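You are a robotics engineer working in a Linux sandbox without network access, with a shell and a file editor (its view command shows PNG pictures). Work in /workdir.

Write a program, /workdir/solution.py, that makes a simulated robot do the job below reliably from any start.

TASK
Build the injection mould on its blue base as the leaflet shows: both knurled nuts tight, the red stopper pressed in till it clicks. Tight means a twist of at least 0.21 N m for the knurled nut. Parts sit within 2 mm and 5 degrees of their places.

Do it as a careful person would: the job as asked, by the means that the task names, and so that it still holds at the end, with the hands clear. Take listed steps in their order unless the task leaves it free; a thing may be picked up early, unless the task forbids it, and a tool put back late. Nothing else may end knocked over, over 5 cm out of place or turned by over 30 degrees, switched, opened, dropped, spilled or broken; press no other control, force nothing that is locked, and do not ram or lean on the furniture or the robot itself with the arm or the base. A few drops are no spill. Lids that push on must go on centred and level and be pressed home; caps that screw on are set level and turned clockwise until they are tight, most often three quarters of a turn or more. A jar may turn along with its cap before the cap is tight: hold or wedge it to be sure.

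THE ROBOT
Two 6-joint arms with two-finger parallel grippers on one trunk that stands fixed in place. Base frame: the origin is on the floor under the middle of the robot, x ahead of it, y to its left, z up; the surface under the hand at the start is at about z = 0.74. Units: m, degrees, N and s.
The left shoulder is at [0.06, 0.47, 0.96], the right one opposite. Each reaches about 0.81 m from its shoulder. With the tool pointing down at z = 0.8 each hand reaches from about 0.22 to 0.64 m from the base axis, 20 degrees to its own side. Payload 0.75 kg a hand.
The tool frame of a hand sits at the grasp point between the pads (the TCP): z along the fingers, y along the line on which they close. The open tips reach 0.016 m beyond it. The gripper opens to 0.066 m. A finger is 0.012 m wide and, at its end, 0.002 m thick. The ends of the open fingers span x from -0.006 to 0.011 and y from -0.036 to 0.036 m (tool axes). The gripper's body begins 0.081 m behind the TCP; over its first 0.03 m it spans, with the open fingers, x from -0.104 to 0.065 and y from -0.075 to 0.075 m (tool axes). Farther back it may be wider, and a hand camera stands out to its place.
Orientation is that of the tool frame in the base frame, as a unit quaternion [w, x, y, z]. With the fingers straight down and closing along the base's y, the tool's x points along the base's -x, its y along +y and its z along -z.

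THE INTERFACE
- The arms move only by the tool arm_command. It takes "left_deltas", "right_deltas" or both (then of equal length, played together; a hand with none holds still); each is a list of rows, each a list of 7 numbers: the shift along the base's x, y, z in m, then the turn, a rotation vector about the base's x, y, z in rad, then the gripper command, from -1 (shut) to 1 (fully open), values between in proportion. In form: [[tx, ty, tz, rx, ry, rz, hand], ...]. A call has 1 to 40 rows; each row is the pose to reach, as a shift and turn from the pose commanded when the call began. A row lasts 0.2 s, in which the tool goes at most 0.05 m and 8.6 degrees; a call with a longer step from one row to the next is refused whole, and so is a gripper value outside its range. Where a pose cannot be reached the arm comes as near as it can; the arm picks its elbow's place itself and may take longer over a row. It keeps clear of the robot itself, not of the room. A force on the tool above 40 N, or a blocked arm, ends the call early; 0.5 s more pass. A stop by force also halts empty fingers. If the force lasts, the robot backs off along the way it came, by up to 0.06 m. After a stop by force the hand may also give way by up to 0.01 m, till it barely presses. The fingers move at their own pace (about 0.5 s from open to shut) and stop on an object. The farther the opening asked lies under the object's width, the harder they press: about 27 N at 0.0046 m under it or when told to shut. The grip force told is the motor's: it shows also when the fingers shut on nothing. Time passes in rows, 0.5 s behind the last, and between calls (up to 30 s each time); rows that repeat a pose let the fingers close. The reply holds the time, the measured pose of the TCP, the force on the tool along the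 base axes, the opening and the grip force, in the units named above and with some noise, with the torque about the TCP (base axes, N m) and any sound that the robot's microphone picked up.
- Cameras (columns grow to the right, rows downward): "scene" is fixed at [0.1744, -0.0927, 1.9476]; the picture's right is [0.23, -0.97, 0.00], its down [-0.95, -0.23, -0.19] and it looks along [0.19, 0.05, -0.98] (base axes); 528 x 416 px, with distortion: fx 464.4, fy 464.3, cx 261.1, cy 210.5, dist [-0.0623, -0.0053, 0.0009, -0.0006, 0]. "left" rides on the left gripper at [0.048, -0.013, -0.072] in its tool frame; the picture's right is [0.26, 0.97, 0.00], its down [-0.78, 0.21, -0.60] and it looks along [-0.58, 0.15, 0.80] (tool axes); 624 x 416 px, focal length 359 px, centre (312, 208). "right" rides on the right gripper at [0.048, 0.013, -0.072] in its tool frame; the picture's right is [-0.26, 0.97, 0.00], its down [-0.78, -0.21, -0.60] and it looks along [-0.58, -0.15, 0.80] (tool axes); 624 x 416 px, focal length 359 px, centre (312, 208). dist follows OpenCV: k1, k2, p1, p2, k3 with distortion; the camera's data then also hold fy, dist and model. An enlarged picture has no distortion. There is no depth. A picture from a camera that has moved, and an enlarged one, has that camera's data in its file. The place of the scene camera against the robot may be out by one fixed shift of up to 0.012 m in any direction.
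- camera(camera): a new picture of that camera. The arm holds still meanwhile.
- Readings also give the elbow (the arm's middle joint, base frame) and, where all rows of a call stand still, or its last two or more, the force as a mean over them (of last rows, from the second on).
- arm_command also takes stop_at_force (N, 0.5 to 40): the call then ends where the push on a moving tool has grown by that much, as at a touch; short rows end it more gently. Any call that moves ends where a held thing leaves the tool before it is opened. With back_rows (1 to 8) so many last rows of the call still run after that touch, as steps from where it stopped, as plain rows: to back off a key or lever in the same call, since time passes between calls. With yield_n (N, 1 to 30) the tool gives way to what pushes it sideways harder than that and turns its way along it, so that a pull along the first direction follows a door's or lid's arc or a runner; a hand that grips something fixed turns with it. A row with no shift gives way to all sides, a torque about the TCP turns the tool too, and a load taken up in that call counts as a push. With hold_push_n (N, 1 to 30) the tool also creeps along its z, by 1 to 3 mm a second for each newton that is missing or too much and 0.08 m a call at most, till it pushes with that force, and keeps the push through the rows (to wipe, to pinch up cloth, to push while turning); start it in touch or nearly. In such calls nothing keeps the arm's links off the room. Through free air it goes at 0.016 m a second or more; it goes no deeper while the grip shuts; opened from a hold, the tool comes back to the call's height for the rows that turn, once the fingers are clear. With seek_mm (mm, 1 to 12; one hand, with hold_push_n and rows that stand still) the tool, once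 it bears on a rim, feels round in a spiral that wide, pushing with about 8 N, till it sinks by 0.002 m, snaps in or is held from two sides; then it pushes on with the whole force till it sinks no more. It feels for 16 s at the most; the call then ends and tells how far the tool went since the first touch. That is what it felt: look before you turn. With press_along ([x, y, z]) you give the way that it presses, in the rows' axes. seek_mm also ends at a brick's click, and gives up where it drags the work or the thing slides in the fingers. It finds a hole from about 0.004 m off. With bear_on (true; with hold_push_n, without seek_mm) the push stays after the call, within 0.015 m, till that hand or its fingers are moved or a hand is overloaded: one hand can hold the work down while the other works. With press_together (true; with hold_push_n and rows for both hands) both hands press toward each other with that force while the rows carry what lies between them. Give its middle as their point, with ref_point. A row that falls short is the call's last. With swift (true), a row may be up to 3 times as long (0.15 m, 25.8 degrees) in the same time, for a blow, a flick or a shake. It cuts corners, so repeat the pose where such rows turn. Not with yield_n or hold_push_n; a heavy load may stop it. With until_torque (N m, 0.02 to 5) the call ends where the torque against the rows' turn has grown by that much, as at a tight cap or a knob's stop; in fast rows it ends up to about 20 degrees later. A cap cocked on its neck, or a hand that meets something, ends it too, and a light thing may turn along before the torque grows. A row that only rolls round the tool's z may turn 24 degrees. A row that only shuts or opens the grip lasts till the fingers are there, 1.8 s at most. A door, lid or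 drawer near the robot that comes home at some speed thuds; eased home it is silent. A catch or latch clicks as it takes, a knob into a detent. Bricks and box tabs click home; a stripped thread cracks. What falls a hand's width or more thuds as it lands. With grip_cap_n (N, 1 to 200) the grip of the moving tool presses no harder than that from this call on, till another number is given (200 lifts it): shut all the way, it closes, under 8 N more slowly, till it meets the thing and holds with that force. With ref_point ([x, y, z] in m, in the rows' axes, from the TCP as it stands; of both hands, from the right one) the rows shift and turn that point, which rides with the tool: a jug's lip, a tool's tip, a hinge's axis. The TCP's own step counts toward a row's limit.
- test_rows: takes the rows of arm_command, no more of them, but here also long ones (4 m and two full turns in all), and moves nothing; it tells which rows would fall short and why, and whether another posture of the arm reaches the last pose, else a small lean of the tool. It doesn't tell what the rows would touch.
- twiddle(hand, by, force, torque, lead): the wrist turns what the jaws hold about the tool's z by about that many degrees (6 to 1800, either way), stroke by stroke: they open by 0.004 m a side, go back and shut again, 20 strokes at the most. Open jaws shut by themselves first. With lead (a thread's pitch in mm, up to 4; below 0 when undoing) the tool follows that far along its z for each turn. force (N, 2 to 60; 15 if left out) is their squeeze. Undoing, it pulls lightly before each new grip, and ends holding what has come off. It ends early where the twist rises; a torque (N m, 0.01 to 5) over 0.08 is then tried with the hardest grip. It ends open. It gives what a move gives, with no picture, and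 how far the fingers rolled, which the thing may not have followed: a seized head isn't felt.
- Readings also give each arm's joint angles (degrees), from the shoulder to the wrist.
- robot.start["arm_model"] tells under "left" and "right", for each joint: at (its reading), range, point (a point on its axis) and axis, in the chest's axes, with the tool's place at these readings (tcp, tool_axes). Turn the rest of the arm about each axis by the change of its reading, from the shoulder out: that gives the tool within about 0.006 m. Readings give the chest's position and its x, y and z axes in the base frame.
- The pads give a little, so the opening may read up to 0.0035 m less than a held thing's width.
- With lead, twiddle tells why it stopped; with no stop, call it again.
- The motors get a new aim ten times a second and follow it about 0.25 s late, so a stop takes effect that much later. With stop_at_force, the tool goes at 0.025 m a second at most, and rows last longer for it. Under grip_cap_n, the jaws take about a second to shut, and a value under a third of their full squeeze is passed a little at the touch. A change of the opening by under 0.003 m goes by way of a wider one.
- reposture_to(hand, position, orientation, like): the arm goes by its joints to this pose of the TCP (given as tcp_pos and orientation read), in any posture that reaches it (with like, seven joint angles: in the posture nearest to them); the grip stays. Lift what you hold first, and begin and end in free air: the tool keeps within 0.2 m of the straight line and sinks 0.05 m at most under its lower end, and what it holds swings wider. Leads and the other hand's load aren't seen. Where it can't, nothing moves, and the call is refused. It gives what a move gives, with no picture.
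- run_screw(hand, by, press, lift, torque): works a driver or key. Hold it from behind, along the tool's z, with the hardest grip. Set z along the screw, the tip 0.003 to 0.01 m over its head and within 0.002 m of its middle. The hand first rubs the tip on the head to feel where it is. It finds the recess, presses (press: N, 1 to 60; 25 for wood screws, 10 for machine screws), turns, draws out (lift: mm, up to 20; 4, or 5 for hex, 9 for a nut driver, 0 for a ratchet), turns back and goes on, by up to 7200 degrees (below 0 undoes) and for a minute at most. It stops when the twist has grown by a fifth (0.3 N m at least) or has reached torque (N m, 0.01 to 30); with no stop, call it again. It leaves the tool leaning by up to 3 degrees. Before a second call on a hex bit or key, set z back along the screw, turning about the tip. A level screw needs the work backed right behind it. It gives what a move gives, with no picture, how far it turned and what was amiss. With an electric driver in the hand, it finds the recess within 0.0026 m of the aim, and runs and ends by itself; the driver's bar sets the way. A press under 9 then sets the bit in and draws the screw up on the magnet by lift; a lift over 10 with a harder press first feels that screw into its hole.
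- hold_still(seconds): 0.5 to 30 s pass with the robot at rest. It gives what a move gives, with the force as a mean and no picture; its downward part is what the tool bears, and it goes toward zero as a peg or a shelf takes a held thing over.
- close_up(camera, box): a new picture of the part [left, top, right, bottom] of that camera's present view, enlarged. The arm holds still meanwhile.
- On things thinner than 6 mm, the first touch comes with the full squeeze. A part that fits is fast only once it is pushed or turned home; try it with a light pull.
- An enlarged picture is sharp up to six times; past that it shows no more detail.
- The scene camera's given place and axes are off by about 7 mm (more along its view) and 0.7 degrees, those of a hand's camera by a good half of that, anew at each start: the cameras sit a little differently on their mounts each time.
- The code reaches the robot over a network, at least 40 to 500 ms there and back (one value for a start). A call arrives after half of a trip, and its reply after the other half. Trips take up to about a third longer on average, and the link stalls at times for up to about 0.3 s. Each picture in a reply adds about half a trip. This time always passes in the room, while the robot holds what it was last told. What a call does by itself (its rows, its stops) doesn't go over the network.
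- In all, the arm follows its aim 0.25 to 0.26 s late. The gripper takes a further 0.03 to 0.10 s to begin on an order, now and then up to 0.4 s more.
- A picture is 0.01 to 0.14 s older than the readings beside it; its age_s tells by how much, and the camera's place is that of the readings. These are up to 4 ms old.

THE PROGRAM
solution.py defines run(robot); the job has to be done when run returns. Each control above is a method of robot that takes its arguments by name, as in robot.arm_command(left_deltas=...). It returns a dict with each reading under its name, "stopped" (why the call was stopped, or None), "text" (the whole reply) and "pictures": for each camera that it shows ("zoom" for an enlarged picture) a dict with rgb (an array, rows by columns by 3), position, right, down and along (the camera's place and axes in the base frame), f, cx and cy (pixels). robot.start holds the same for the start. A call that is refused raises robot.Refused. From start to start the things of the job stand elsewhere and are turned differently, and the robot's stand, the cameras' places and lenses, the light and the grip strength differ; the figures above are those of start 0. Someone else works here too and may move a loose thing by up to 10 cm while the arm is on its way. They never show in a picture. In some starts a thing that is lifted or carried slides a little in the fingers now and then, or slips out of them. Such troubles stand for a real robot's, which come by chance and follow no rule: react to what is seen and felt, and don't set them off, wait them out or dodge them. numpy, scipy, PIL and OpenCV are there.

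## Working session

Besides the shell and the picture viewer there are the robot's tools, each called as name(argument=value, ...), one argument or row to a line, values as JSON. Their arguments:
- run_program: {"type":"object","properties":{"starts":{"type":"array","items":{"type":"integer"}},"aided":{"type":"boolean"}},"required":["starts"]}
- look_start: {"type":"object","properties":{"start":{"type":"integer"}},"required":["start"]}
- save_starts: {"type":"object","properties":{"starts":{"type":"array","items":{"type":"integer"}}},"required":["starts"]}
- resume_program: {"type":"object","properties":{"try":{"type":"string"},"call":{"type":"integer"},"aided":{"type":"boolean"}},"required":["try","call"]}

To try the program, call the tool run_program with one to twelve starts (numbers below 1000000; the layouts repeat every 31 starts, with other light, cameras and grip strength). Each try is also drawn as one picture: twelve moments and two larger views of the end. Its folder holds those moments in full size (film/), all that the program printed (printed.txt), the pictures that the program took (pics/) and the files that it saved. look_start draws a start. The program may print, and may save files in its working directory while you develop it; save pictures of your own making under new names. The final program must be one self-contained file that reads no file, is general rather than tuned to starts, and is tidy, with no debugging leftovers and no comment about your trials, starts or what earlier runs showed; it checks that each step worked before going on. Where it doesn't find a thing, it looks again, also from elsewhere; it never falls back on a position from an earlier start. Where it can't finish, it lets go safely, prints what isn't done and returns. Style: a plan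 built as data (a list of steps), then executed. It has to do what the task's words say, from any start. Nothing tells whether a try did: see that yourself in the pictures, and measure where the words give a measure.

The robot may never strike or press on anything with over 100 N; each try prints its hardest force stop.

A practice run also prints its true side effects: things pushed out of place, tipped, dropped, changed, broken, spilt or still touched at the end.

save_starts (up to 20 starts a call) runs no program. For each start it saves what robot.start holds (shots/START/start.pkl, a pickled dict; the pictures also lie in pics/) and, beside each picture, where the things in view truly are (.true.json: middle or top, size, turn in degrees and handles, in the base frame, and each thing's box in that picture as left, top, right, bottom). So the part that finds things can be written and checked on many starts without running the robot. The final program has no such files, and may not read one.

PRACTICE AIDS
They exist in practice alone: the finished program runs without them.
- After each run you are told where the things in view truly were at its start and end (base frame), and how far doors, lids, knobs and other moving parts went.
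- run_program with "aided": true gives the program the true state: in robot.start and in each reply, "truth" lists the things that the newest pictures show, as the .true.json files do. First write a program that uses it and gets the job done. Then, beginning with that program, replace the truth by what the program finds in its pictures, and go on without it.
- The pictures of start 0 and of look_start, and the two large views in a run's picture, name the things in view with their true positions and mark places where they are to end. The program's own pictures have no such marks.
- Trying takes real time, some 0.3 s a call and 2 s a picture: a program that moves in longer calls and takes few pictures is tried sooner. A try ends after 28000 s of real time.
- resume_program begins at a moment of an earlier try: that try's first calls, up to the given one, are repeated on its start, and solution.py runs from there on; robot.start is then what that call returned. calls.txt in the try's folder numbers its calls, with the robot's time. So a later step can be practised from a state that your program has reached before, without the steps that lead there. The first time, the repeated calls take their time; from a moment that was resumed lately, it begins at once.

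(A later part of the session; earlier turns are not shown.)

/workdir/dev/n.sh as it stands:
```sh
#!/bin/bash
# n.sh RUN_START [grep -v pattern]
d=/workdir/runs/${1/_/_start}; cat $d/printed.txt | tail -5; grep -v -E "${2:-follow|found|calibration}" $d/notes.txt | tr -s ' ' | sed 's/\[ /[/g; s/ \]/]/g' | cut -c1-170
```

```bash
cd /workdir && sed -n '/STEP screw the first/,/STEP screw the second/p' runs/017_start22/notes.txt | grep -v follow | tr -s ' ' | cut -c1-210; tail -12 runs/017_start22/notes.txt | tr -s ' ' | cut -c1-200;  dev/n.sh 017_14 'follow|found|calibration|vantage' | sed -n '/STEP nut/,$p' | cut -c1-150 | head -70
```

```text
 814.5 c364 p98 STEP screw the first knurled nut tight 1
 814.5 c364 p98 route knurled nut [0, 1] 3.57 right lean 0 0 slack 218 88 roll -4 -2 tip [-2.5 0. -3.5] checked 2 2
 819.5 c366 p99 confirm knurled nut 0.55 [-1.57 -0.56 -0.49 0.24 0.17 -0.09]
 822.1 c367 p99 settled 1.00 [-0.08 0.27 0.04 -0.03 -0.32 0.31]
 825.5 c369 p99 gripped knurled nut 25.90 of 27.80 26.60
 825.5 c369 p99 vantage 0.26 0.26 [0. 0. 0.]
 831.4 c371 p100 grip knurled nut 0.64 [ 0.62 0.11 0.08 0.04 -0.15 0. ]
 831.4 c372 p101 mould 0.56 178.79 [ 0.56 -0.14 -1.01 0.09 -0.08 0.2 ]
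 837.2 c374 p101 sunk 119 [ -0.27 0.26 118.37] OK
 841.9 c377 p101 settled 1.00 [ 0.31 0.49 -0.01 0.08 -0.3 -0.02]
 844.3 c378 p101 roll -160 at -159.1 [-0.03, 0.01, -0.02] [-1.0, 1.2, 0.5] w 38.0 [343.15 -53.54 868.1 ] None 
 854.9 c380 p101 roll 160 at 159.2 [-0.01, -0.13, 0.09] [-1.2, -1.6, -0.3] w 26.9 [343.05 -52.87 866.92] None 
 857.9 c382 p101 settled 1.00 [ 0.15 -0.75 -0.73 -0.24 -0.42 0.13]
 861.9 c383 p101 roll -160 at -159.6 [-0.06, 0.0, -0.04] [0.8, 2.2, -1.2] w 38.0 [344.55 -52.11 871.72] None 
 873.2 c385 p101 roll 160 at 159.5 [0.14, -0.07, 0.1] [-1.3, -1.1, -3.8] w 26.0 [343.27 -50.77 871.26] None 
 876.1 c387 p101 settled 1.00 [ 0.6 -0.39 -1.4 -0.31 0.09 -0.05]
 879.9 c388 p101 roll -160 at -159.2 [-0.06, 0.03, -0.08] [-0.9, -2.0, 0.4] w 38.0 [345.44 -52.46 869.67] None 
 891.0 c390 p101 roll 160 at 159.3 [0.01, 0.01, 0.07] [-2.7, -1.0, 0.1] w 25.9 [343.47 -50.74 868.71] None 
 893.7 c392 p101 settled 1.00 [ 0.05 -0.6 -0.26 -0.47 0.18 0.05]
 897.5 c393 p101 roll -160 at -159.2 [-0.04, 0.06, -0.05] [2.1, 4.0, -1.0] w 38.0 [344.53 -52.59 872.57] None 
 907.7 c395 p101 roll 160 at 159.2 [-0.02, 0.12, 0.1] [2.3, 3.9, -1.8] w 26.1 [343.17 -51.18 871.88] None 
 910.5 c397 p101 settled 1.00 [-0.63 -0.52 1.27 -0.86 -0.7 -0.07]
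 914.3 c398 p101 roll -160 at -159.4 [0.0, 0.01, -0.05] [-0.1, -0.2, -0.6] w 38.1 [343.82 -51.81 872.39] None 
 925.1 c400 p101 roll 160 at 159.3 [-0.08, 0.16, 0.1] [1.4, 1.1, 0.0] w 26.1 [342.96 -50.62 871.96] None 
 930.5 c404 p101 settled 1.09 [-1.03 0.15 1.74 -1.12 -1.09 0.02]
 934.4 c405 p101 roll -160 at -159.4 [-0.08, 0.0, -0.01] [1.2, 1.8, -0.2] w 38.1 [344.4 -50.93 872.44] None 
 945.4 c407 p101 roll 160 at 159.6 [0.02, 0.18, 0.06] [0.2, 1.2, -0.6] w 26.2 [342.88 -49.95 871.91] None 
 948.7 c409 p101 settled 1.00 [ 0.38 0.04 1.3 -0.23 -0.08 0.18]
 952.6 c410 p101 roll -160 at -159.2 [-0.03, 0.04, -0.06] [0.0, -0.5, -0.9] w 38.2 [343.87 -54.49 869.12] None 
 962.6 c412 p101 roll 160 at 91.1 [-0.12, 0.06, -0.21] [0.5, 2.2, 4.3] w 26.9 [344.54 -52.53 868.8 ] stopped in row 27 (right hand): the torque grew by the amount asked; the commanded pose is now the measured o
 969.0 c413 p101 roll 160 at 126.1 [-0.15, 0.17, -0.12] [1.7, 2.5, 3.6] w 26.0 [343.86 -53.4 868.79] stopped in row 19 (right hand): the torque grew by the amount asked; the commanded pose is now the measured o
 970.5 c414 p101 roll 128 at 127.2 [0.1, -0.09, 0.42] [-1.6, -2.4, -0.2] w 26.0 [343.67 -53.49 868.77] None 
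 971.5 c415 p101 roll 127 at 127.2 [0.04, -0.16, -0.17] [-0.6, -2.5, 0.0] w 26.0 [343.75 -53.47 868.81] None 
 976.4 c419 p102 mould 0.75 48.44 [-0.42 -2.22 -2.66 0.03 0.1 -0.52]
 976.4 c419 p102 seated knurled nut 0.71 [ 0.16 -0.2 -0.69 0.25 0.43 0. ]
 976.4 c419 p102 STEP screw the second knurled nut tight 1
1353.2 c578 p129 grip dust stopper 0.48 [ 0.07 0.2 0.34 -0.5 1.1 0.01]
1353.2 c579 p130 mould 0.62 161.65 [-0.1 -1.31 -0.9 0.15 -0. -0.21]
1356.4 c580 p130 follow right 5 miss [0.3 1.5 1.9] [-0.02 0.25 -0.82 0.21 0.48 0.08] F [5.0, 8.2, 0.6] w 14.6 
1359.3 c581 p130 follow right 9 miss [0.9 1.1 1.2] [-0.04 0.28 -0.77 0.05 0.43 -0. ] F [0.2, 0.6, 2.2] w 14.6 
1359.3 c581 p130 sunk 116 [ 0.83 1.07 117.19] OK
1361.3 c582 p130 follow right 5 miss [1.3 1.5 7.5] [-0. -0.39 -0.74 -0.09 0.52 0.03] F [-2.4, -5.4, 8.1] w 14.6 snap
1361.3 c582 p130 pressed [ 0.59 -0.16 115.48]
1362.6 c583 p130 follow right 1 miss [-0.6 -0.7 0.5] [ 0.03 -0.01 -0.07 -0.03 0.34 -0.03] F [-1.6, -5.0, -1.7] w 14.6 
1366.0 c585 p130 follow right 6 miss [0.7 1.6 3.3] [ 0.01 0.28 -1.16 0.03 0.69 0.01] F [-1.0, -0.9, -2.9] w 25.6 
1366.0 c585 p130 END
1371.1 c586 p130 follow right 20 miss [1. 1.8 1.2] [ 0.44 0.09 -0.29 0.09 0.05 0.3 ] F [2.2, -0.2, 1.6] w 25.6 
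1371.1 c586 p130 real 3395 s cpu 62 s
 164.4 c69 p24 STEP nut
 164.4 c69 p24 route knurled nut [0, 1] 3.63 right lean 0 0 slack 261 57 roll -2 -1 tip [-2.5 0. -3.5] checked 2 2
 176.8 c73 p25 confirm knurled nut 0.46 [-0.03 0.34 0.15 0.08 0.27 -0.15]
 179.1 c74 p25 settled 1.00 [-0.44 0.02 0.57 -0.07 -0.14 0.13]
 182.4 c76 p25 gripped knurled nut 25.90 of 27.80 33.50
 188.8 c78 p26 grip knurled nut 0.60 [-0.82 0.07 -0.53 -0.02 -1.01 -0.]
 188.8 c79 p27 mould 0.57 56.48 [-0.69 -0.41 1.23 -0.16 0.31 0.21]
 197.4 c82 p27 sunk 119 [-0.12 -0.07 119.01] OK
 202.3 c85 p27 settled 1.00 [-0.19 -0.46 0.91 -0.1 -0.15 0.02]
 204.7 c86 p27 roll -160 at -159.3 [0.04, -0.07, -0.03] [0.9, 1.6, -1.1] w 37.9 [343.34 -14.5 874.39] None 
 215.6 c88 p27 roll 160 at 159.5 [0.05, 0.0, 0.1] [-0.5, -0.6, -1.6] w 26.4 [342.65 -14.06 873.89] None 
 218.2 c90 p27 settled 1.00 [-0.16 -0.47 -0.04 -0.19 -0.29 0.02]
 221.9 c91 p27 roll -160 at -159.3 [-0.02, 0.09, -0.08] [-0.5, -1.6, 1.0] w 37.4 [343.83 -12.85 873.64] None 
 232.8 c93 p27 roll 160 at 159.5 [-0.1, 0.3, 0.09] [1.3, -0.2, 1.3] w 25.9 [343.19 -12.44 872.52] None 
 235.9 c95 p27 settled 1.00 [-0.6 -0.38 0.69 -0.4 0.1 -0.07]
 239.7 c96 p27 roll -160 at -159.3 [0.04, -0.05, 0.01] [-0.6, -2.4, -2.4] w 37.9 [343.64 -14.5 875.88] None 
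 251.4 c98 p27 roll 160 at 159.4 [-0.05, 0.2, 0.08] [3.1, 7.5, -0.3] w 25.9 [342.82 -14.18 875.] None 
 253.9 c100 p27 settled 1.00 [-0.11 -0.29 1.01 -0.01 0.15 -0.07]
 257.7 c101 p27 roll -160 at -159.8 [-0.02, 0.04, -0.05] [0.4, 1.9, 0.7] w 37.9 [343.47 -13.54 870.61] None 
 267.0 c103 p27 roll 160 at 159.4 [0.17, 0.12, 0.07] [-1.2, -0.6, 0.8] w 26.2 [342.95 -13.1 869.43] None 
 271.1 c106 p27 settled 1.05 [-0.58 -0.87 -0.98 -0.33 0.24 -0.07]
 274.9 c107 p27 roll -160 at -159.2 [0.0, 0.0, -0.06] [0.7, 2.3, -1.4] w 38.2 [343.11 -13.51 875.49] None 
 285.0 c109 p27 roll 160 at 159.4 [0.11, 0.19, 0.07] [-1.0, -0.1, 0.2] w 26.6 [342.7 -14.49 874.7] None 
 287.6 c111 p27 settled 1.00 [-0.2 -0.65 -0.49 -0.11 0.22 -0.03]
 291.3 c112 p27 roll -160 at -159.6 [-0.07, 0.0, -0.07] [0.7, 1.2, 1.6] w 37.7 [344.34 -13.81 871.53] None 
 299.8 c114 p27 roll 160 at 159.3 [0.2, 0.2, 0.1] [-0.2, 0.0, 0.0] w 26.9 [343.22 -12.87 870.48] None 
 302.4 c116 p27 settled 1.00 [0.3 0.04 2.17 0.03 -0.21 0.04]
 306.1 c117 p27 roll -160 at -159.2 [-0.04, 0.04, -0.07] [1.7, 4.4, -0.7] w 37.9 [343.72 -13.95 875.99] None 
 317.1 c119 p27 roll 160 at 104.8 [-0.17, 0.09, -0.29] [3.7, 4.4, 4.9] w 25.7 [341.42 -12.76 875.97] stopped in row 28 (right hand): the torque grew b
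 322.1 c120 p27 roll 160 at 122.7 [-0.11, 0.11, -0.2] [2.9, 5.9, 4.3] w 25.9 [341.31 -11.79 875.74] stopped in row 12 (right hand): the torque grew by
 323.5 c121 p27 roll 125 at 123.3 [0.13, -0.06, 0.44] [0.6, 2.5, 0.9] w 25.9 [341.19 -11.92 875.85] None 
 324.6 c122 p27 roll 123 at 123.0 [0.13, 0.04, -0.17] [-0.9, -0.2, -0.2] w 25.9 [341.2 -11.99 875.85] None 
 328.7 c126 p28 mould 0.57 49.97 [-0.94 -1.42 0.6 0.05 0.06 0.05]
 328.7 c126 p28 seated knurled nut 0.61 [0.49 -0.62 -1.44 1.59 -3.59 0.]
 328.7 c126 p28 STEP nut
 328.7 c126 p28 route knurled nut [0, 5, 1] 9.18 right lean 22 45 slack 49 39 roll -17 -76 tip [0.71 0. -1.74] checked 4 58
 334.6 c128 p29 confirm knurled nut 0.66 [-0.86 -0.68 0.54 0.8 2.76 -0.69]
 337.0 c129 p29 settled 1.00 [-0.78 0.84 -0.23 -0.06 -0.05 0.21]
 341.9 c132 p29 gripped knurled nut 26.60 of 27.80 32.60
 348.9 c134 p30 grip knurled nut 0.63 [-0.63 -0.05 -0.2 0.16 -0.38 -0.16]
 356.8 c139 p31 confirm knurled nut 0.59 [1.15 0.66 0.72 0.19 -0. 0.]
 356.8 c139 p31 route knurled nut [0, 1] 3.61 left lean 0 0 slack 78 129 roll -2 4 tip [-2.5 0. -3.5] checked 2 2
 368.7 c142 p32 confirm knurled nut 0.00 [1.04 0.08 -0.03 -0. 0.01 -0.]
 368.7 c142 p32 TROUBLE the knurled nut is not where it was
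 376.6 c146 p34 route knurled nut [0, 5, 1] 7.70 left lean 14 14 slack 39 133 roll 5 -2 tip [-1.38 0. -4.01] checked 3 58
 382.2 c148 p35 confirm knurled nut 0.55 [-1.57 -0.5 0.47 -0.2 -0.25 0.16]
 384.6 c149 p35 settled 1.00 [-0.86 0.59 0.49 0.12 0.18 -0.42]
 387.9 c151 p35 gripped knurled nut 26.90 of 27.80 33.00
 392.1 c153 p36 grip knurled nut 0.71 [0.45 -0.14 0.69 -0.52 -0.01 0.14]
 400.4 c158 p37 confirm knurled nut 0.58 [0.81 0.03 0.49 -0.06 0.16 -0.]
 400.4 c158 p37 Traceback (most recent call last):
 File "solution.py", line 2207, in run
 try: _run(r)
 ~~~~^^^
 File "solution.py", line 2171, in run
 _try(f,lambda:f.screw_on(seat) or seat in f.scene.fitted,3)
 ~~~~^^^^^^^^^^^^^^^^^^^^^^^^^^^^^^^^^^^^^^^^^^^^^^^^^^^^^^^
 File "solution.py", line 2160, in _try
 raise Trouble('gave up')
<run_path>.Trouble: gave up

 400.4 c158 p37 real 567 s cpu 34 s
```

```bash
cd /workdir && dev/n.sh 017_1 'follow|found|calibration|vantage|settled' | sed -n '/STEP put the ejector plate/,$p' | cut -c1-130 | head -120; cat dev/v.py dev/sub.py
```

```text
 318.4 c145 p41 STEP put the ejector plate on the guide pins 1
 318.4 c145 p41 route ejector plate [0, 3] 6.48 left lean 0 0 slack 132 50 roll 3 30 tip [16. 0. -2.] checked 5 5
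 329.1 c148 p42 confirm ejector plate 0.80 [-0.88 0.72 -0.77 -0.14 -0.05 0.]
 334.7 c151 p42 gripped ejector plate 49.70 of 49.90 21.70
 340.3 c153 p43 grip ejector plate 0.75 [0.02 -0.31 -0.34 0.13 0.25 0.06]
 340.3 c154 p44 mould 0.63 146.36 [-0.18 1.75 -1.71 -0.17 0.15 -0.38]
 350.4 c157 p44 sunk 53 [0.15 0.84 52.36] OK
 352.9 c158 p44 sunk 24 [-0.66 0.79 23.19] OK
 359.3 c162 p45 mould 0.66 211.94 [0.26 -0.18 -1.18 -0.18 0.13 0.19]
 359.3 c162 p45 seated ejector plate 0.82 [0.32 0.17 -0.51 -0.04 0.93 -0.17]
 359.3 c162 p45 TRUE ejector plate [1. -0.02] [18. 28.] 0 -1.00
 359.3 c162 p45 STEP stand the first ejector pin on its head 1
 359.3 c162 p45 route ejector pin [0, 1] 3.23 left lean 0 0 slack 169 48 roll 6 30 tip [0. 0. 6.5] checked 2 2
 365.6 c164 p46 confirm ejector pin 0.42 [1.03 -0.83 0.07 -0.18 0.12 0.]
 371.0 c167 p46 gripped ejector pin 4.80 of 6.00 21.90
 377.1 c169 p47 grip ejector pin 0.70 [-0.41 -0.2 0.31 -0.24 -0.8 -0.]
 377.1 c170 p48 mould 0.73 80.71 [-0.63 0.38 -1.55 -0.09 0.09 0.16]
 381.7 c172 p48 gauge [-8.51 -1.09 27.91]
 384.4 c173 p48 sunk 21 [-3.25 -3.86 27.95] BLOCKED
 386.3 c175 p49 grip ejector pin 0.68 [-0.02 -0.05 0.25 0.51 0.57 0.]
 386.3 c176 p50 mould 0.76 79.67 [-0.02 0.21 -0.21 0.02 -0.07 -0.05]
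 389.8 c177 p50 sunk 21 [-0.36 -1.03 23.66] OK
 393.2 c180 p51 mould 0.71 137.32 [0.03 -0.47 -1.65 -0.13 0.04 0.19]
 393.2 c180 p51 seated ejector pin 0.63 [0.49 0.75 3.13 0.2 -0.54 -0.]
 395.4 c182 p52 mould 0.73 148.55 [0.18 -0.11 -1.22 -0.16 0.06 -0.13]
 395.4 c182 p52 seated ejector pin 0.64 [-0.65 0.41 0.12 -0. -0.37 -0.]
 395.4 c182 p52 TRUE ejector pin [-16.97 1.45] [24. 87.] 0 -59.00
 395.4 c182 p52 STEP stand the second ejector pin on its head 1
 395.4 c182 p52 route ejector pin [0, 1] 3.06 left lean 0 0 slack 191 77 roll 0 2 tip [0. 0. 6.5] checked 2 2
 400.9 c184 p53 confirm ejector pin 0.33 [0.02 -0.71 -0.02 -0.05 0.01 -0.]
 406.4 c187 p53 gripped ejector pin 4.80 of 6.00 21.70
 413.7 c189 p54 grip ejector pin 0.68 [-1.58 -0.18 0.94 -0.14 -0.07 0.]
 413.7 c190 p55 mould 0.63 174.36 [0.47 -0.1 -0.96 -0.19 0.08 -0.12]
 418.3 c192 p55 gauge [-9.36 0.72 27.05]
 421.0 c193 p55 sunk 21 [-2.47 -4.89 27.79] BLOCKED
 422.9 c195 p56 grip ejector pin 0.70 [0.43 -0.08 0.05 0.43 1.56 -0.01]
 422.9 c196 p57 mould 0.60 152.04 [-0.14 0.02 -0.09 -0.05 -0.08 0.]
 426.0 c197 p57 sunk 21 [1.33 -1.15 23.97] OK
 429.5 c200 p58 mould 0.64 179.14 [0.61 0.1 -1.72 -0.37 0.32 -0.43]
 429.5 c200 p58 seated ejector pin 0.66 [-0.38 -0.56 0. 0.02 -0.69 -0.]
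 429.5 c200 p58 TRUE ejector pin [17. -0.29] [24. 87.] 0 -45.00
 429.5 c200 p58 TRUE ejector pin [-17. 0.29] [24. 87.] 0 -59.00
 429.5 c200 p58 STEP put the retainer plate over the pins 1
 429.5 c200 p58 route retainer plate [0, 1] 5.24 left lean 5 4 slack 208 42 roll -37 29 tip [7.69 0. -2.49] checked 3 5
 437.0 c203 p59 confirm retainer plate 0.82 [2.31 -0.09 -1.03 -0.18 -0.05 0.]
 442.5 c206 p59 gripped retainer plate 49.50 of 50.00 21.40
 450.6 c208 p60 grip retainer plate 0.79 [0.04 -0.35 -0.3 0.14 -0.35 0.09]
 450.6 c209 p61 mould 0.62 162.68 [-0.49 0.03 -1.67 -0.19 0.08 0.18]
 460.1 c212 p61 sunk 80 [-0.98 0.69 78.32] OK
 464.4 c214 p61 sunk 53 [0.14 -1.06 60.29] BLOCKED
 466.0 c216 p62 grip retainer plate 0.79 [-0.22 0.04 0.35 0.21 -0.99 0.05]
 466.0 c217 p63 mould 0.49 69.29 [-0.63 0.34 -0.53 0.2 0.06 0.15]
 469.2 c218 p63 sunk 53 [1.54 -1.7 60.47] BLOCKED
 474.0 c220 p63 sunk 53 [0.12 -1.38 60.56] BLOCKED
 478.4 c222 p63 sunk 53 [1.45 -0.15 57.72] BLOCKED
 480.0 c224 p64 grip retainer plate 0.78 [0.18 -0.02 -0.57 0.1 2.38 -0.12]
 480.0 c225 p65 mould 0.65 100.44 [-0.03 -0.55 -0.32 0.15 0.03 0.27]
 483.2 c226 p65 sunk 53 [-0.24 -2.21 61.15] BLOCKED
 487.7 c228 p65 sunk 53 [0.23 0.39 58.38] BLOCKED
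 492.1 c230 p65 sunk 53 [0.4 -0.37 60.55] BLOCKED
 493.7 c232 p66 grip retainer plate 0.77 [-0.12 -0.02 0.17 -0.23 -1.05 -0.13]
 493.7 c233 p67 mould 0.40 50.34 [-0.08 0.08 0.03 0. -0.03 0.07]
 497.2 c234 p67 sunk 53 [0.81 -3.3 60.84] BLOCKED
 501.9 c236 p67 sunk 53 [0.34 0.02 58.45] BLOCKED
 506.2 c238 p67 sunk 53 [-1.54 -0.36 59.34] BLOCKED
 507.9 c240 p68 grip retainer plate 0.77 [0.24 0.01 -0.18 -0.17 -0.1 -0.17]
 507.9 c241 p69 mould 0.44 60.71 [0.05 0.05 0.14 -0.02 -0.02 -0.05]
 511.1 c242 p69 sunk 53 [0.99 -2.83 60.68] BLOCKED
 515.5 c244 p69 sunk 53 [0.05 0.9 58.05] BLOCKED
 517.2 c245 p69 TROUBLE Trouble('the retainer plate does not go in')
 522.7 c247 p70 grip retainer plate 0.82 [-0.01 -0.02 0.21 0.23 -1.26 0.14]
 530.0 c252 p71 confirm retainer plate 0.82 [-0.35 0.41 0.36 -0.04 -0.14 0.06]
 530.0 c252 p71 STEP stand the first ejector pin on its head 2
 530.0 c252 p71 route ejector pin [0, 1] 3.26 right lean 0 0 slack 59 58 roll -1 -1 tip [0. 0. 6.5] checked 2 2
 541.1 c255 p72 confirm ejector pin 0.64 [1.85 0.32 -0.09 -0.14 -0.16 0.]
 546.5 c258 p72 gripped ejector pin 4.80 of 6.00 22.30
 546.5 c259 p73 grip ejector pin 0.67 [1.42 0.06 -1.1 -0.1 0.38 0.]
 550.7 c261 p73 gauge [-8.15 0.67 29.31]
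 553.2 c262 p73 sunk 21 [-2.92 4.79 27.73] BLOCKED
 555.0 c264 p74 grip ejector pin 0.67 [0.17 0.02 -0.04 -0.21 1.15 0.]
 555.0 c265 p75 mould 0.58 182.92 [0.89 -0.97 1. -0.09 -0.02 0.17]
 558.2 c266 p75 sunk 21 [1.21 2.31 26.54] BLOCKED
 562.5 c268 p75 sunk 21 [0.82 1.19 26.18] BLOCKED
 566.9 c270 p75 sunk 21 [1.56 1.68 25.81] OK
 570.2 c273 p76 mould 0.67 183.89 [-0.29 -0.05 0.13 -0.1 -0.11 -0.21]
 570.2 c273 p76 seated ejector pin 0.30 [-0.75 1.07 8.82 1.47 2.84 0.]
 573.9 c275 p77 mould 0.72 213.23 [0.39 -0.16 0.77 -0.16 -0.03 0.1]
 573.9 c275 p77 seated ejector pin 0.33 [-0.29 -0.41 -0.05 -1.66 0.55 -0.]
 573.9 c275 p77 TROUBLE Trouble('the ejector pin does not sit right')
 588.9 c281 p80 STEP stand the first ejector pin on its head 3
 588.9 c281 p80 route ejector pin [0, 1] 3.31 left lean 0 0 slack 77 47 roll 2 30 tip [0. 0. 6.5] checked 2 2
 602.8 c284 p81 confirm ejector pin 0.46 [0.68 -0.81 -0.08 0.02 -0.01 -0.]
 608.2 c287 p81 gripped ejector pin 4.80 of 6.00 21.90
 612.9 c289 p82 grip ejector pin 0.65 [0.34 -0.02 -0.74 0.44 -0.07 -0.]
 612.9 c290 p83 mould 0.66 100.63 [-0.95 1.21 -1.25 -0.23 0.06 -0.11]
 621.9 c293 p83 gauge [-9.9 -1.58 26.68]
 624.6 c294 p83 sunk 21 [-7.69 -5.86 28.02] BLOCKED
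 626.6 c296 p84 grip ejector pin 0.65 [1.69 -0.49 -0.06 -0.84 0.61 0.01]
 626.6 c297 p85 mould 0.60 60.36 [0.23 0.27 -0.11 0.02 -0.03 -0.04]
 630.0 c298 p85 sunk 21 [-0.36 -0.52 23.87] OK
 633.6 c301 p86 mould 0.68 138.16 [0.01 -0.48 -1.62 0.05 0.05 -0.22]
 633.6 c301 p86 seated ejector pin 0.59 [0.28 0.38 -0.33 0.14 1.03 -0.]
 633.6 c301 p86 TRUE ejector pin [-16. 0.36] [24. 87.] 0 -74.00
 633.6 c301 p86 TRUE ejector pin [13.75 -11.32] [24. 41.] 93 268.00
 633.6 c301 p86 STEP stand the second ejector pin on its head 2
 633.6 c301 p86 drag 0 1000.00
 633.6 c301 p86 route return spring [0, 4] 4.03 left lean 14 14 slack 25 162 roll 42 3 tip [1.04 0. -3.16] checked 3 57
 641.9 c303 p87 confirm return spring 0.61 [-0.85 -1.65 -1.05 0.22 0.38 0.14]
 648.6 c307 p87 gripped return spring 12.30 of 13.60 21.90
 652.9 c309 p88 grip return spring 0.49 [0.66 -0.21 -0.88 0.15 0.36 -0.04]
 660.4 c314 p89 confirm return spring 0.64 [0.03 0.45 -0.21 0.15 0.33 0.01]
 660.4 c314 p89 STEP stand the second ejector pin on its head 3
 660.4 c314 p89 drag 0 1000.00
 660.4 c314 p89 route core plate [0, 66] 4.27 left lean 9 9 slack 34 209 roll -108 17 tip [-1.04 0. -5.91] checked 2 73
 669.5 c317 p90 confirm core plate 0.80 [0.71 -1.24 -1.6 -0.26 0.67 -0.08]
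 675.3 c320 p90 gripped core plate 55.90 of 56.00 22.00
 681.3 c322 p91 grip core plate 0.76 [-0.44 -0.31 0.34 -0.15 -0.3 0.04]
 688.6 c327 p92 confirm core plate 0.74 [1.06 -0.31 -0.2 0. -0.23 -0.39]
 688.6 c327 p92 STEP stand the second ejector pin on its head 4
 688.6 c327 p92 drag 0 1000.00
"""v.py RUN PIC[:zoom].. : noted pictures with their fitted outlines; zoom>0 crops about the last item"""
import sys;sys.path.insert(0,'dev')
from tools import *
load();K={k.name:k for k in KINDS}
ims=[]
for a in sys.argv[1:]:
    if '_' in a: log,notes=runlog(a.replace('_','_start'));P=[p for c,kw,r in log[1:] if not isinstance(r,str) for p in r['pictures'].values()];continue
    raw=a.endswith('r');a=a.rstrip('r');n,z=(a.split(':')+[0])[:2];n=int(n);z=float(z)
    N=[kw for c,p,t,kw in notes if p==n and 'view' in kw];v=View(rgb(P[n-1]),N[-1]['view'] if N else np.eye(4));sc=(z or 1)*624/v.size[0]
    items=[(K[k].shape,f) for kw in N for k,f in kw['items']]
    im=draw(v,[],sc)
    for k,(sh,T) in enumerate([] if raw else items):
        for p in (Trace(v,sh,T,[i for j,i in enumerate(items) if j!=k and not(i[0] is sh and norm(i[1][:3,3]-T[:3,3])<.012)]).pixels+.5)*sc-.5: cv2.circle(im,(int(p[0]*16),int(p[1]*16)),10,[(255,0,255),(0,255,255),(255,255,0)][k%3],-1,cv2.LINE_AA,4)
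    if z: im=cv2.getRectSubPix(im,(624,416),tuple((v.pixels(items[-1][1][:3,3]) if items else v.centre)*sc))
    im=cv2.resize(im,(624,416));cv2.putText(im,str(n),(3,18),0,.6,(255,255,0),2);ims.append(im)
show(ims,3 if len(ims)!=4 else 2,1 if len(ims)<5 else .85)
def sub(f,a,b):
    f=f if '/' in f else __import__('glob').glob('/workdir/src/'+f+'*')[0]
    s=open(f).read();assert s.count(a)==1,(f,a,s.count(a));open(f,'w').write(s.replace(a,b))
def between(f,a,b,new):
    f=f if '/' in f else __import__('glob').glob('/workdir/src/'+f+'*')[0]
    s=open(f).read();assert s.count(a)==1,(f,a,s.count(a));i=s.index(a);j=s.index(b,i+1) if b else len(s);open(f,'w').write(s[:i]+new+s[j:])
```

```bash
cd /workdir && export OMP_NUM_THREADS=1; python3 dev/v.py 017_1 61 62r 63 64r 65 77r && cp /tmp/m.png /tmp/m1.png; dev/n.sh 017_12 'follow|found|calibration|vantage|roll|gripped|confirm (sp|ej|re|co|gu|to)|STEP|route' | sed -n '/seated ejector plate/,$p' | cut -c1-100 | grep -v "settled 1.00" | grep -v " mould "; grep real runs/017_*/notes.txt
```

```text
 335.0 c170 p48 seated ejector plate 0.84 [-0.86 -0.5 -1.45 0.24 1.1 -0.37]
 335.0 c170 p48 TRUE ejector plate [0.07 -1.] [18. 28.] 0 179.00
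 353.0 c177 p50 grip ejector pin 0.69 [0.28 0.01 1.8 0.13 0.22 -0.01]
 361.2 c181 p51 gauge [-7.2 -1.03 28.14]
 363.5 c182 p51 sunk 21 [-1.16 -5.14 27.81] BLOCKED
 365.3 c184 p52 grip ejector pin 0.68 [0.13 0.03 0.65 -0.05 0.07 0.]
 368.1 c186 p53 sunk 21 [2.38 -2.61 27.27] BLOCKED
 372.4 c188 p53 sunk 21 [0.53 -1.28 23.28] OK
 376.9 c191 p54 seated ejector pin 0.65 [-0.3 -0.73 -0.2 0.21 0.28 0.]
 376.9 c191 p54 TRUE ejector pin [-17.95 -1.29] [24. 87.] 0 -44.00
 394.7 c198 p56 grip ejector pin 0.67 [-0.77 0.06 1.67 -0.04 0.32 0.]
 399.3 c201 p57 gauge [-6.61 -0.77 27.44]
 401.7 c202 p57 sunk 21 [-0.63 -5.14 27.81] BLOCKED
 403.4 c204 p58 grip ejector pin 0.68 [-0.14 -0.03 0.31 0.32 0.3 -0.]
 406.4 c206 p59 sunk 21 [2.9 -2.07 27.42] BLOCKED
 410.6 c208 p59 sunk 21 [2.07 -2.14 27.18] BLOCKED
 414.7 c210 p59 sunk 21 [2.3 -1.62 27.55] BLOCKED
 416.3 c212 p60 grip ejector pin 0.71 [0.73 0.1 -0.04 -0.31 3.2 0.02]
 419.4 c214 p61 sunk 21 [1.37 -2.54 27.67] BLOCKED
 423.5 c216 p61 sunk 21 [2.64 -1.38 27.55] BLOCKED
 427.8 c218 p61 sunk 21 [2.05 -1.46 27.37] BLOCKED
 429.4 c220 p62 grip ejector pin 0.69 [0.03 -0.01 -0.03 0.01 0.05 -0.]
 432.4 c222 p63 sunk 21 [1.65 -3.27 27.27] BLOCKED
 436.7 c224 p63 sunk 21 [3.03 -1.51 27.34] BLOCKED
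 441.1 c226 p63 sunk 21 [0.23 -0.56 23.36] OK
 444.8 c229 p64 seated ejector pin 0.67 [-0.27 -0.66 0.01 0.08 0.1 -0.]
 444.8 c229 p64 TRUE ejector pin [16.1 -0.88] [24. 87.] 0 -46.00
 444.8 c229 p64 TRUE ejector pin [-17.96 -1.26] [24. 87.] 0 -44.00
 460.7 c236 p66 grip retainer plate 0.83 [-0.08 -0.09 0.54 -0.18 -0.27 -0.18]
 468.1 c239 p67 sunk 80 [-0.21 -0.87 78.78] OK
 472.4 c241 p67 sunk 53 [-0.17 -0.46 51.13] OK
 474.6 c242 p67 sunk 25 [-0.52 -0.43 27.] OK
 479.7 c246 p68 seated retainer plate 0.88 [-0.44 -0.61 0.16 0.15 0.54 -0.22]
 479.7 c246 p68 TRUE retainer plate [0.07 -1.] [28. 37.] 0 0.00
 490.2 c251 p69 settled 1.05 [0.16 0.87 -0.15 0.29 0.31 -0.45]
 498.5 c255 p70 grip return spring 0.55 [0.86 -0.07 -0.3 -0.42 -0.63 -0.12]
 503.6 c258 p71 sunk 54 [-0.57 -0.24 53.08] OK
 505.6 c259 p71 sunk 34.80 [0.33 -1.12 36.68] OK
 508.5 c262 p72 seated return spring 0.68 [-0.9 -0.47 -0.5 0.37 -0.29 -0.]
 508.5 c262 p72 TRUE return spring [-35.05 -0.59] [37. 60.] 0 214.00
 527.3 c269 p74 grip return spring 0.50 [-0.26 0.03 1.32 0.43 -0.17 0.05]
 532.0 c272 p75 sunk 54 [0.36 -0.92 53.87] OK
 534.0 c273 p75 sunk 34.80 [0.41 -1.24 37.11] OK
 537.7 c276 p76 seated return spring 0.59 [-0.92 -0.94 0.29 -0.06 -0.36 0.]
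 537.7 c276 p76 TRUE return spring [-35.05 -0.6] [37. 60.] 0 214.00
 537.7 c276 p76 TRUE return spring [33.21 -1.54] [37. 60.] 0 -23.00
 552.3 c283 p78 grip core plate 0.79 [-0.01 -0.03 0.21 -0.41 0.56 -0.5]
 559.1 c287 p79 sunk 119 [0.56 -0.94 117.88] OK
 563.1 c289 p79 sunk 100 [0.11 -0.62 99.63] OK
 567.2 c291 p79 sunk 80 [-0.23 -0.48 77.68] OK
 569.4 c292 p79 sunk 57.80 [-0.2 -0.51 60.5] OK
 574.9 c296 p80 seated core plate 0.78 [-0.49 -0.16 0.18 -0.06 -0.07 -0.29]
 574.9 c296 p80 TRUE core plate [-1. -0.07] [61. 77.] 0 -1.00
 597.0 c305 p82 grip core insert 0.69 [-0.41 0.01 2.48 0.11 0.68 -0.]
 601.8 c308 p83 sunk 80 [0.84 0.11 78.97] OK
 604.2 c309 p83 sunk 70 [0.48 -0.2 69.6] OK
 605.6 c310 p83 sunk 65.80 [0.81 -0.4 68.06] OK
 608.3 c313 p84 seated core insert 0.71 [0.3 0.24 2.74 0.36 0.32 0.]
 608.3 c313 p84 TRUE core insert [-17.95 -1.3] [69. 87.] 0 211.00
 626.3 c320 p86 grip core insert 0.70 [-0.88 -0.09 1.39 0.8 0.87 -0.01]
 631.1 c323 p87 sunk 80 [0.74 -0.7 79.32] OK
 633.5 c324 p87 sunk 70 [0.87 -1.28 75.03] BLOCKED
 635.1 c326 p88 grip core insert 0.75 [0.22 0.07 -0.16 -0.47 0.02 0.01]
 637.9 c328 p89 sunk 70 [0.09 -0.08 68.36] OK
 639.2 c329 p89 sunk 65.80 [0.55 -0.31 68.34] OK
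 643.0 c332 p90 seated core insert 0.68 [-0.69 -0.89 -0.58 2.98 -3.23 -0.]
 643.0 c332 p90 TRUE core insert [-17.95 -1.27] [69. 87.] 0 211.00
 643.0 c332 p90 TRUE core insert [16.1 -0.86] [69. 87.] 0 205.00
 652.2 c335 p91 confirm cavity plate 0.82 [-0.72 0.06 -1.01 -0.01 -0.09 0.08]
 662.6 c340 p92 grip cavity plate 0.81 [0.51 0.04 0.42 0.02 -0.04 0.08]
 668.5 c343 p93 sunk 119 [-0.23 0.06 115.32] OK
 673.0 c345 p93 sunk 80 [0.1 0.48 79.23] OK
 674.6 c346 p93 sunk 73.80 [0.41 1.1 77.26] OK
 676.0 c348 p94 grip cavity plate 0.80 [-0.02 -0.02 0.06 0.01 -0.18 -0.02]
 683.1 c355 p95 settled 1.23 [-0.03 0.05 0.86 -0.08 -0.11 0.04]
 683.1 c355 p95 hover [-0.01 0.04 81.12]
 688.0 c359 p96 seated cavity plate 0.73 [-0.36 -0.92 0.2 -0.12 0.15 0.67]
 689.8 c361 p97 seated cavity plate 0.80 [0.16 -1.26 -0.48 0.12 -0.15 1.07]
 689.8 c361 p97 TROUBLE Trouble('the cavity plate does not sit right')
 699.8 c364 p98 confirm cavity plate 0.64 [0. -0.74 -0.29 -0.36 -0.06 -0.14]
 705.2 c368 p99 grip cavity plate 0.83 [-0.51 -0.02 -0.9 -0.12 0.16 -0.16]
 706.6 c369 p99 sunk 73.80 [1.2 -1.72 76.35] OK
 708.2 c371 p100 grip cavity plate 0.82 [-0.01 0.01 0.01 0.01 -0.01 -0.]
 726.2 c386 p101 settled 1.60 [0.9 -1.28 1.33 -0.31 -0.12 -0.19]
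 726.2 c386 p101 hover [0.92 -1.32 80.66]
 730.9 c390 p102 seated cavity plate 0.79 [-0.64 -1.31 -0.09 -0.12 -0.01 -0.09]
 732.8 c392 p103 seated cavity plate 0.72 [-0.08 -1.55 -0.13 0.09 0.25 -0.37]
 732.8 c392 p103 TROUBLE Trouble('the cavity plate does not sit right')
 735.4 c394 p104 confirm cavity plate 0.65 [-0.13 0.19 -0.17 -0.06 -0.47 0.07]
 740.9 c398 p105 grip cavity plate 0.81 [-0.04 -0.01 -0.09 -0.03 0.24 -0.12]
 742.3 c399 p105 sunk 73.80 [2.1 -0.64 76.41] OK
 743.9 c401 p106 grip cavity plate 0.81 [-0.02 0.01 0.03 -0.01 -0.02 0.01]
 760.0 c415 p107 settled 1.55 [0.37 -0.01 3.04 0.11 0.09 -0.26]
 760.0 c415 p107 hover [0.36 0. 82.45]
 764.6 c419 p108 seated cavity plate 0.74 [-0.07 -0.25 0.04 -0.76 0.15 -0.22]
 764.6 c419 p108 TRUE cavity plate [0. 0.] [77. 97.] 0 179.00
 783.7 c427 p110 grip guide bush 0.71 [1.65 0.31 -2.18 0.12 -1.12 0.]
 788.4 c430 p111 sunk 119 [0.88 0.22 118.91] OK
 792.4 c432 p111 sunk 100 [0.06 -0.07 98.02] OK
 794.5 c433 p111 sunk 90 [0.02 -0.65 88.35] OK
 796.5 c434 p111 sunk 73.80 [-0.04 -0.43 77.76] OK
 800.4 c437 p112 seated guide bush 0.59 [-0.34 -0.33 -0.46 0.2 0.02 0.]
 800.4 c437 p112 TRUE guide bush [-58.14 -0.18] [77. 108.] 0 110.00
 818.4 c444 p114 grip guide bush 0.74 [1.13 0.42 -0.78 -0.76 -0.72 0.12]
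 824.2 c447 p115 sunk 119 [-0.07 -0.47 119.76] OK
 828.6 c449 p115 sunk 100 [0.05 0.27 106.84] BLOCKED
 830.1 c451 p116 grip guide bush 0.70 [0.03 -0.03 -0.01 0.12 0.24 -0.02]
 832.7 c453 p117 sunk 100 [0.34 0.09 106.69] BLOCKED
 836.9 c455 p117 sunk 100 [-0.74 -0.18 98.57] OK
 839.0 c456 p117 sunk 90 [-0.59 -0.39 89.59] OK
 840.8 c457 p117 sunk 79.80 [-0.66 -0.58 79.01] OK
 844.5 c460 p118 seated guide bush 0.56 [-0.61 -0.72 0.11 0.18 -0.27 -0.]
 844.5 c460 p118 TRUE guide bush [-58.14 0.19] [77. 108.] 0 110.00
 844.5 c460 p118 TRUE guide bush [58.14 -0.19] [77. 108.] 0 168.00
 859.7 c467 p120 grip top plate 0.81 [-0.62 0.02 0.83 0.21 -0.32 -0.12]
 866.7 c471 p121 sunk 119 [-0.36 0.17 117.73] OK
 870.4 c473 p121 sunk 101 [0.05 0.46 100.89] OK
 872.0 c474 p121 sunk 93.80 [-0.24 1.02 95.74] OK
 877.6 c478 p122 seated top plate 0.81 [1.03 -0.35 -1.11 0.04 -0.39 0.27]
 877.6 c478 p122 TRUE top plate [0. 0.] [97. 109.] 0 0.00
 882.7 c480 p123 confirm knurled nut 0.60 [-0.46 -0.37 0.78 0.35 1.97 -0.27]
 889.9 c484 p123 TROUBLE Trouble('the arm was stopped: stopped in row 9 (right hand): the held thing
 908.8 c493 p126 confirm knurled nut 0.63 [-0.62 -0.59 0.6 0.34 2.19 -0.25]
 918.3 c498 p127 grip knurled nut 0.69 [-0.44 0.05 0.9 0.54 -1.88 0.48]
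 924.8 c503 p128 confirm knurled nut 0.65 [0.67 0.21 -0.61 0.03 0.1 -10.01]
 930.6 c505 p129 confirm knurled nut 0.51 [-0.13 0.11 -0.59 0.29 -0.12 -1.33]
 940.5 c510 p130 grip knurled nut 0.62 [-0.1 0.18 -1.11 0.43 0.37 -0.]
 945.1 c513 p131 sunk 119 [0.59 -0.41 118.53] OK
 950.9 c517 p131 settled 1.05 [0.75 -0.63 0.83 -0.26 -0.24 -0.22]
 996.4 c533 p131 settled 1.05 [-0.31 -0.39 -1.68 0.26 0.51 0.1]
1014.5 c539 p131 settled 1.05 [0.07 0.89 -1.25 0.42 -0.09 -0.12]
1069.6 c559 p132 seated knurled nut 0.73 [-0.22 -0.48 -0.93 1.28 0.37 -0.]
1075.4 c561 p133 confirm knurled nut 0.64 [-1.11 0.13 -0.73 -0.77 0.1 11.18]
1075.4 c561 p133 TROUBLE Trouble('the knurled nut has moved')
1077.9 c563 p134 confirm knurled nut 0.68 [-0.04 0.33 -0.83 -0.76 0.18 -11.85]
1077.9 c563 p134 TROUBLE Trouble('the knurled nut has moved')
1081.6 c565 p135 confirm knurled nut 0.70 [-0.14 -1.19 -0.76 -1.96 -1.67 -8.8]
1081.6 c565 p135 TROUBLE Trouble('the knurled nut has moved')
1084.5 c567 p136 confirm knurled nut 0.56 [-0.08 0.27 -0.61 -0.09 0.65 -7.]
1084.5 c567 p136 TROUBLE Trouble('the knurled nut has moved')
1087.3 c569 p137 confirm knurled nut 0.57 [-0.06 -0. -1.28 -0.72 -0.85 -5.32]
1094.5 c573 p137 TROUBLE Trouble('the arm was stopped: stopped in row 9 (right hand): the held thing
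1115.5 c582 p140 confirm knurled nut 0.62 [-0.49 0.33 -0.89 -0.73 0.25 -11.93]
1115.5 c582 p140 TROUBLE Trouble('the knurled nut has moved')
1118.1 c584 p141 confirm knurled nut 0.68 [0.04 0.11 -0.41 -0.49 0.1 -6.94]
1118.1 c584 p141 TROUBLE Trouble('the knurled nut has moved')
1121.0 c586 p142 confirm knurled nut 0.65 [0.25 -0.11 -0.94 -0.55 0.12 12.03]
1121.0 c586 p142 TROUBLE Trouble('the knurled nut has moved')
1124.2 c588 p143 confirm knurled nut 0.58 [-0.3 -0.48 -1.12 -2.02 -1.53 -10.]
1124.2 c588 p143 TROUBLE Trouble('the knurled nut has moved')
1126.8 c590 p144 confirm knurled nut 0.57 [0.04 0.11 -1.57 -0.39 -0.23 -5.57]
1138.3 c595 p145 grip knurled nut 0.73 [2.36 0.15 -3.27 1.63 3.4 1.23]
1146.1 c600 p146 confirm knurled nut 0.54 [0.82 0.22 -1.35 -0.11 0.03 0.06]
1158.1 c603 p147 confirm knurled nut 0.36 [0.54 -0.48 -0.29 -0.29 0.2 -0.04]
1158.1 c603 p147 TROUBLE Trouble('the knurled nut is not where it was')
1176.2 c612 p151 confirm knurled nut 0.38 [-0.92 -0.61 -0.13 -0.35 0.04 0.16]
1187.0 c617 p152 grip knurled nut 0.62 [0.12 -0.14 -0.23 0.4 -0.51 -0.07]
1193.8 c622 p153 confirm knurled nut 0.58 [2.24 -0.09 -0.6 0.49 0.25 8.26]
1196.1 c624 p154 confirm knurled nut 0.51 [-0.51 0.39 0.08 -0.56 -0.08 0.12]
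1205.8 c629 p155 grip knurled nut 0.59 [-0.03 -0.07 -1.99 -0.29 -0.1 -0.]
1210.5 c632 p156 sunk 119 [1.84 -2.55 124.88] BLOCKED
1212.1 c634 p157 grip knurled nut 0.65 [0.18 -0.01 -0.16 -0.24 3.53 0.01]
1215.1 c636 p158 sunk 119 [1.39 -0.82 125.04] BLOCKED
1219.0 c638 p158 sunk 119 [0.64 -0.4 119.68] OK
1224.8 c642 p158 settled 1.05 [0.2 1. -0.53 0.46 0.07 -0.34]
1242.8 c650 p158 settled 1.14 [-0.05 -0.01 1.6 -0.01 0.45 -0.17]
1262.6 c657 p158 settled 1.09 [-0.06 -0.94 1.33 -0.04 0.4 -0.36]
1279.7 c663 p158 settled 1.05 [-0.78 0.42 -0.62 0.17 0.71 -0.36]
1315.3 c677 p158 settled 1.18 [-1.1 -0.16 1.87 0.06 0.61 -0.19]
1353.8 c692 p159 seated knurled nut 0.77 [-1.07 0.58 -3.19 -1.36 -1.49 -0.]
1374.3 c700 p161 grip sprue bush 0.69 [0.91 0.26 -0.6 -0.92 1.31 0.54]
1381.0 c704 p162 sunk 102 [-0.28 -0.1 101.55] OK
1383.5 c705 p162 sunk 90 [-0.08 -0.04 90.99] OK
1384.9 c706 p162 sunk 86.80 [-0. -0.02 91.] OK
1389.0 c709 p163 seated sprue bush 0.71 [0.8 -0.33 1.85 -1.29 -0.81 -0.01]
1389.0 c709 p163 TRUE sprue bush [1. 0.07] [91. 123.] 0 195.00
1393.5 c711 p164 confirm locating ring 0.65 [-0.82 0.18 -1.45 -0.36 -0.34 -0.39]
1402.2 c715 p164 TROUBLE Trouble('the arm was stopped: stopped in row 14 (right hand): the held thin
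1417.1 c723 p167 confirm locating ring 0.69 [-0.22 -0.31 -1.24 2.24 0.17 2.33]
1427.9 c728 p168 grip locating ring 0.72 [-0.16 -0. 0.49 -0.46 0.51 0.08]
1432.5 c731 p169 sunk 115 [0.28 -0.17 114.72] OK
1434.3 c732 p169 sunk 105.80 [0.47 0.16 109.09] OK
1438.8 c735 p170 seated locating ring 0.74 [0.93 -0.26 0.45 -0.06 -0.05 -0.]
1443.6 c737 p171 confirm dust stopper 0.62 [-2.32 -0.31 0.19 0.07 -0.06 0.02]
1456.4 c743 p172 grip dust stopper 0.53 [0.58 0.12 0.7 0.08 1.66 0.]
1460.8 c746 p173 sunk 116 [0.04 -1.03 115.81] OK
1464.7 c749 p173 END
1470.1 c750 p173 real 3422 s cpu 81 s
runs/017_start1/notes.txt:1349.1 c649 p242 real 1968 s cpu 114 s
runs/017_start12/notes.txt:1470.1 c750 p173 real 3422 s cpu 81 s
runs/017_start14/notes.txt: 400.4 c158 p37 real 567 s cpu 34 s
runs/017_start22/notes.txt:1371.1 c586 p130 real 3395 s cpu 62 s
```

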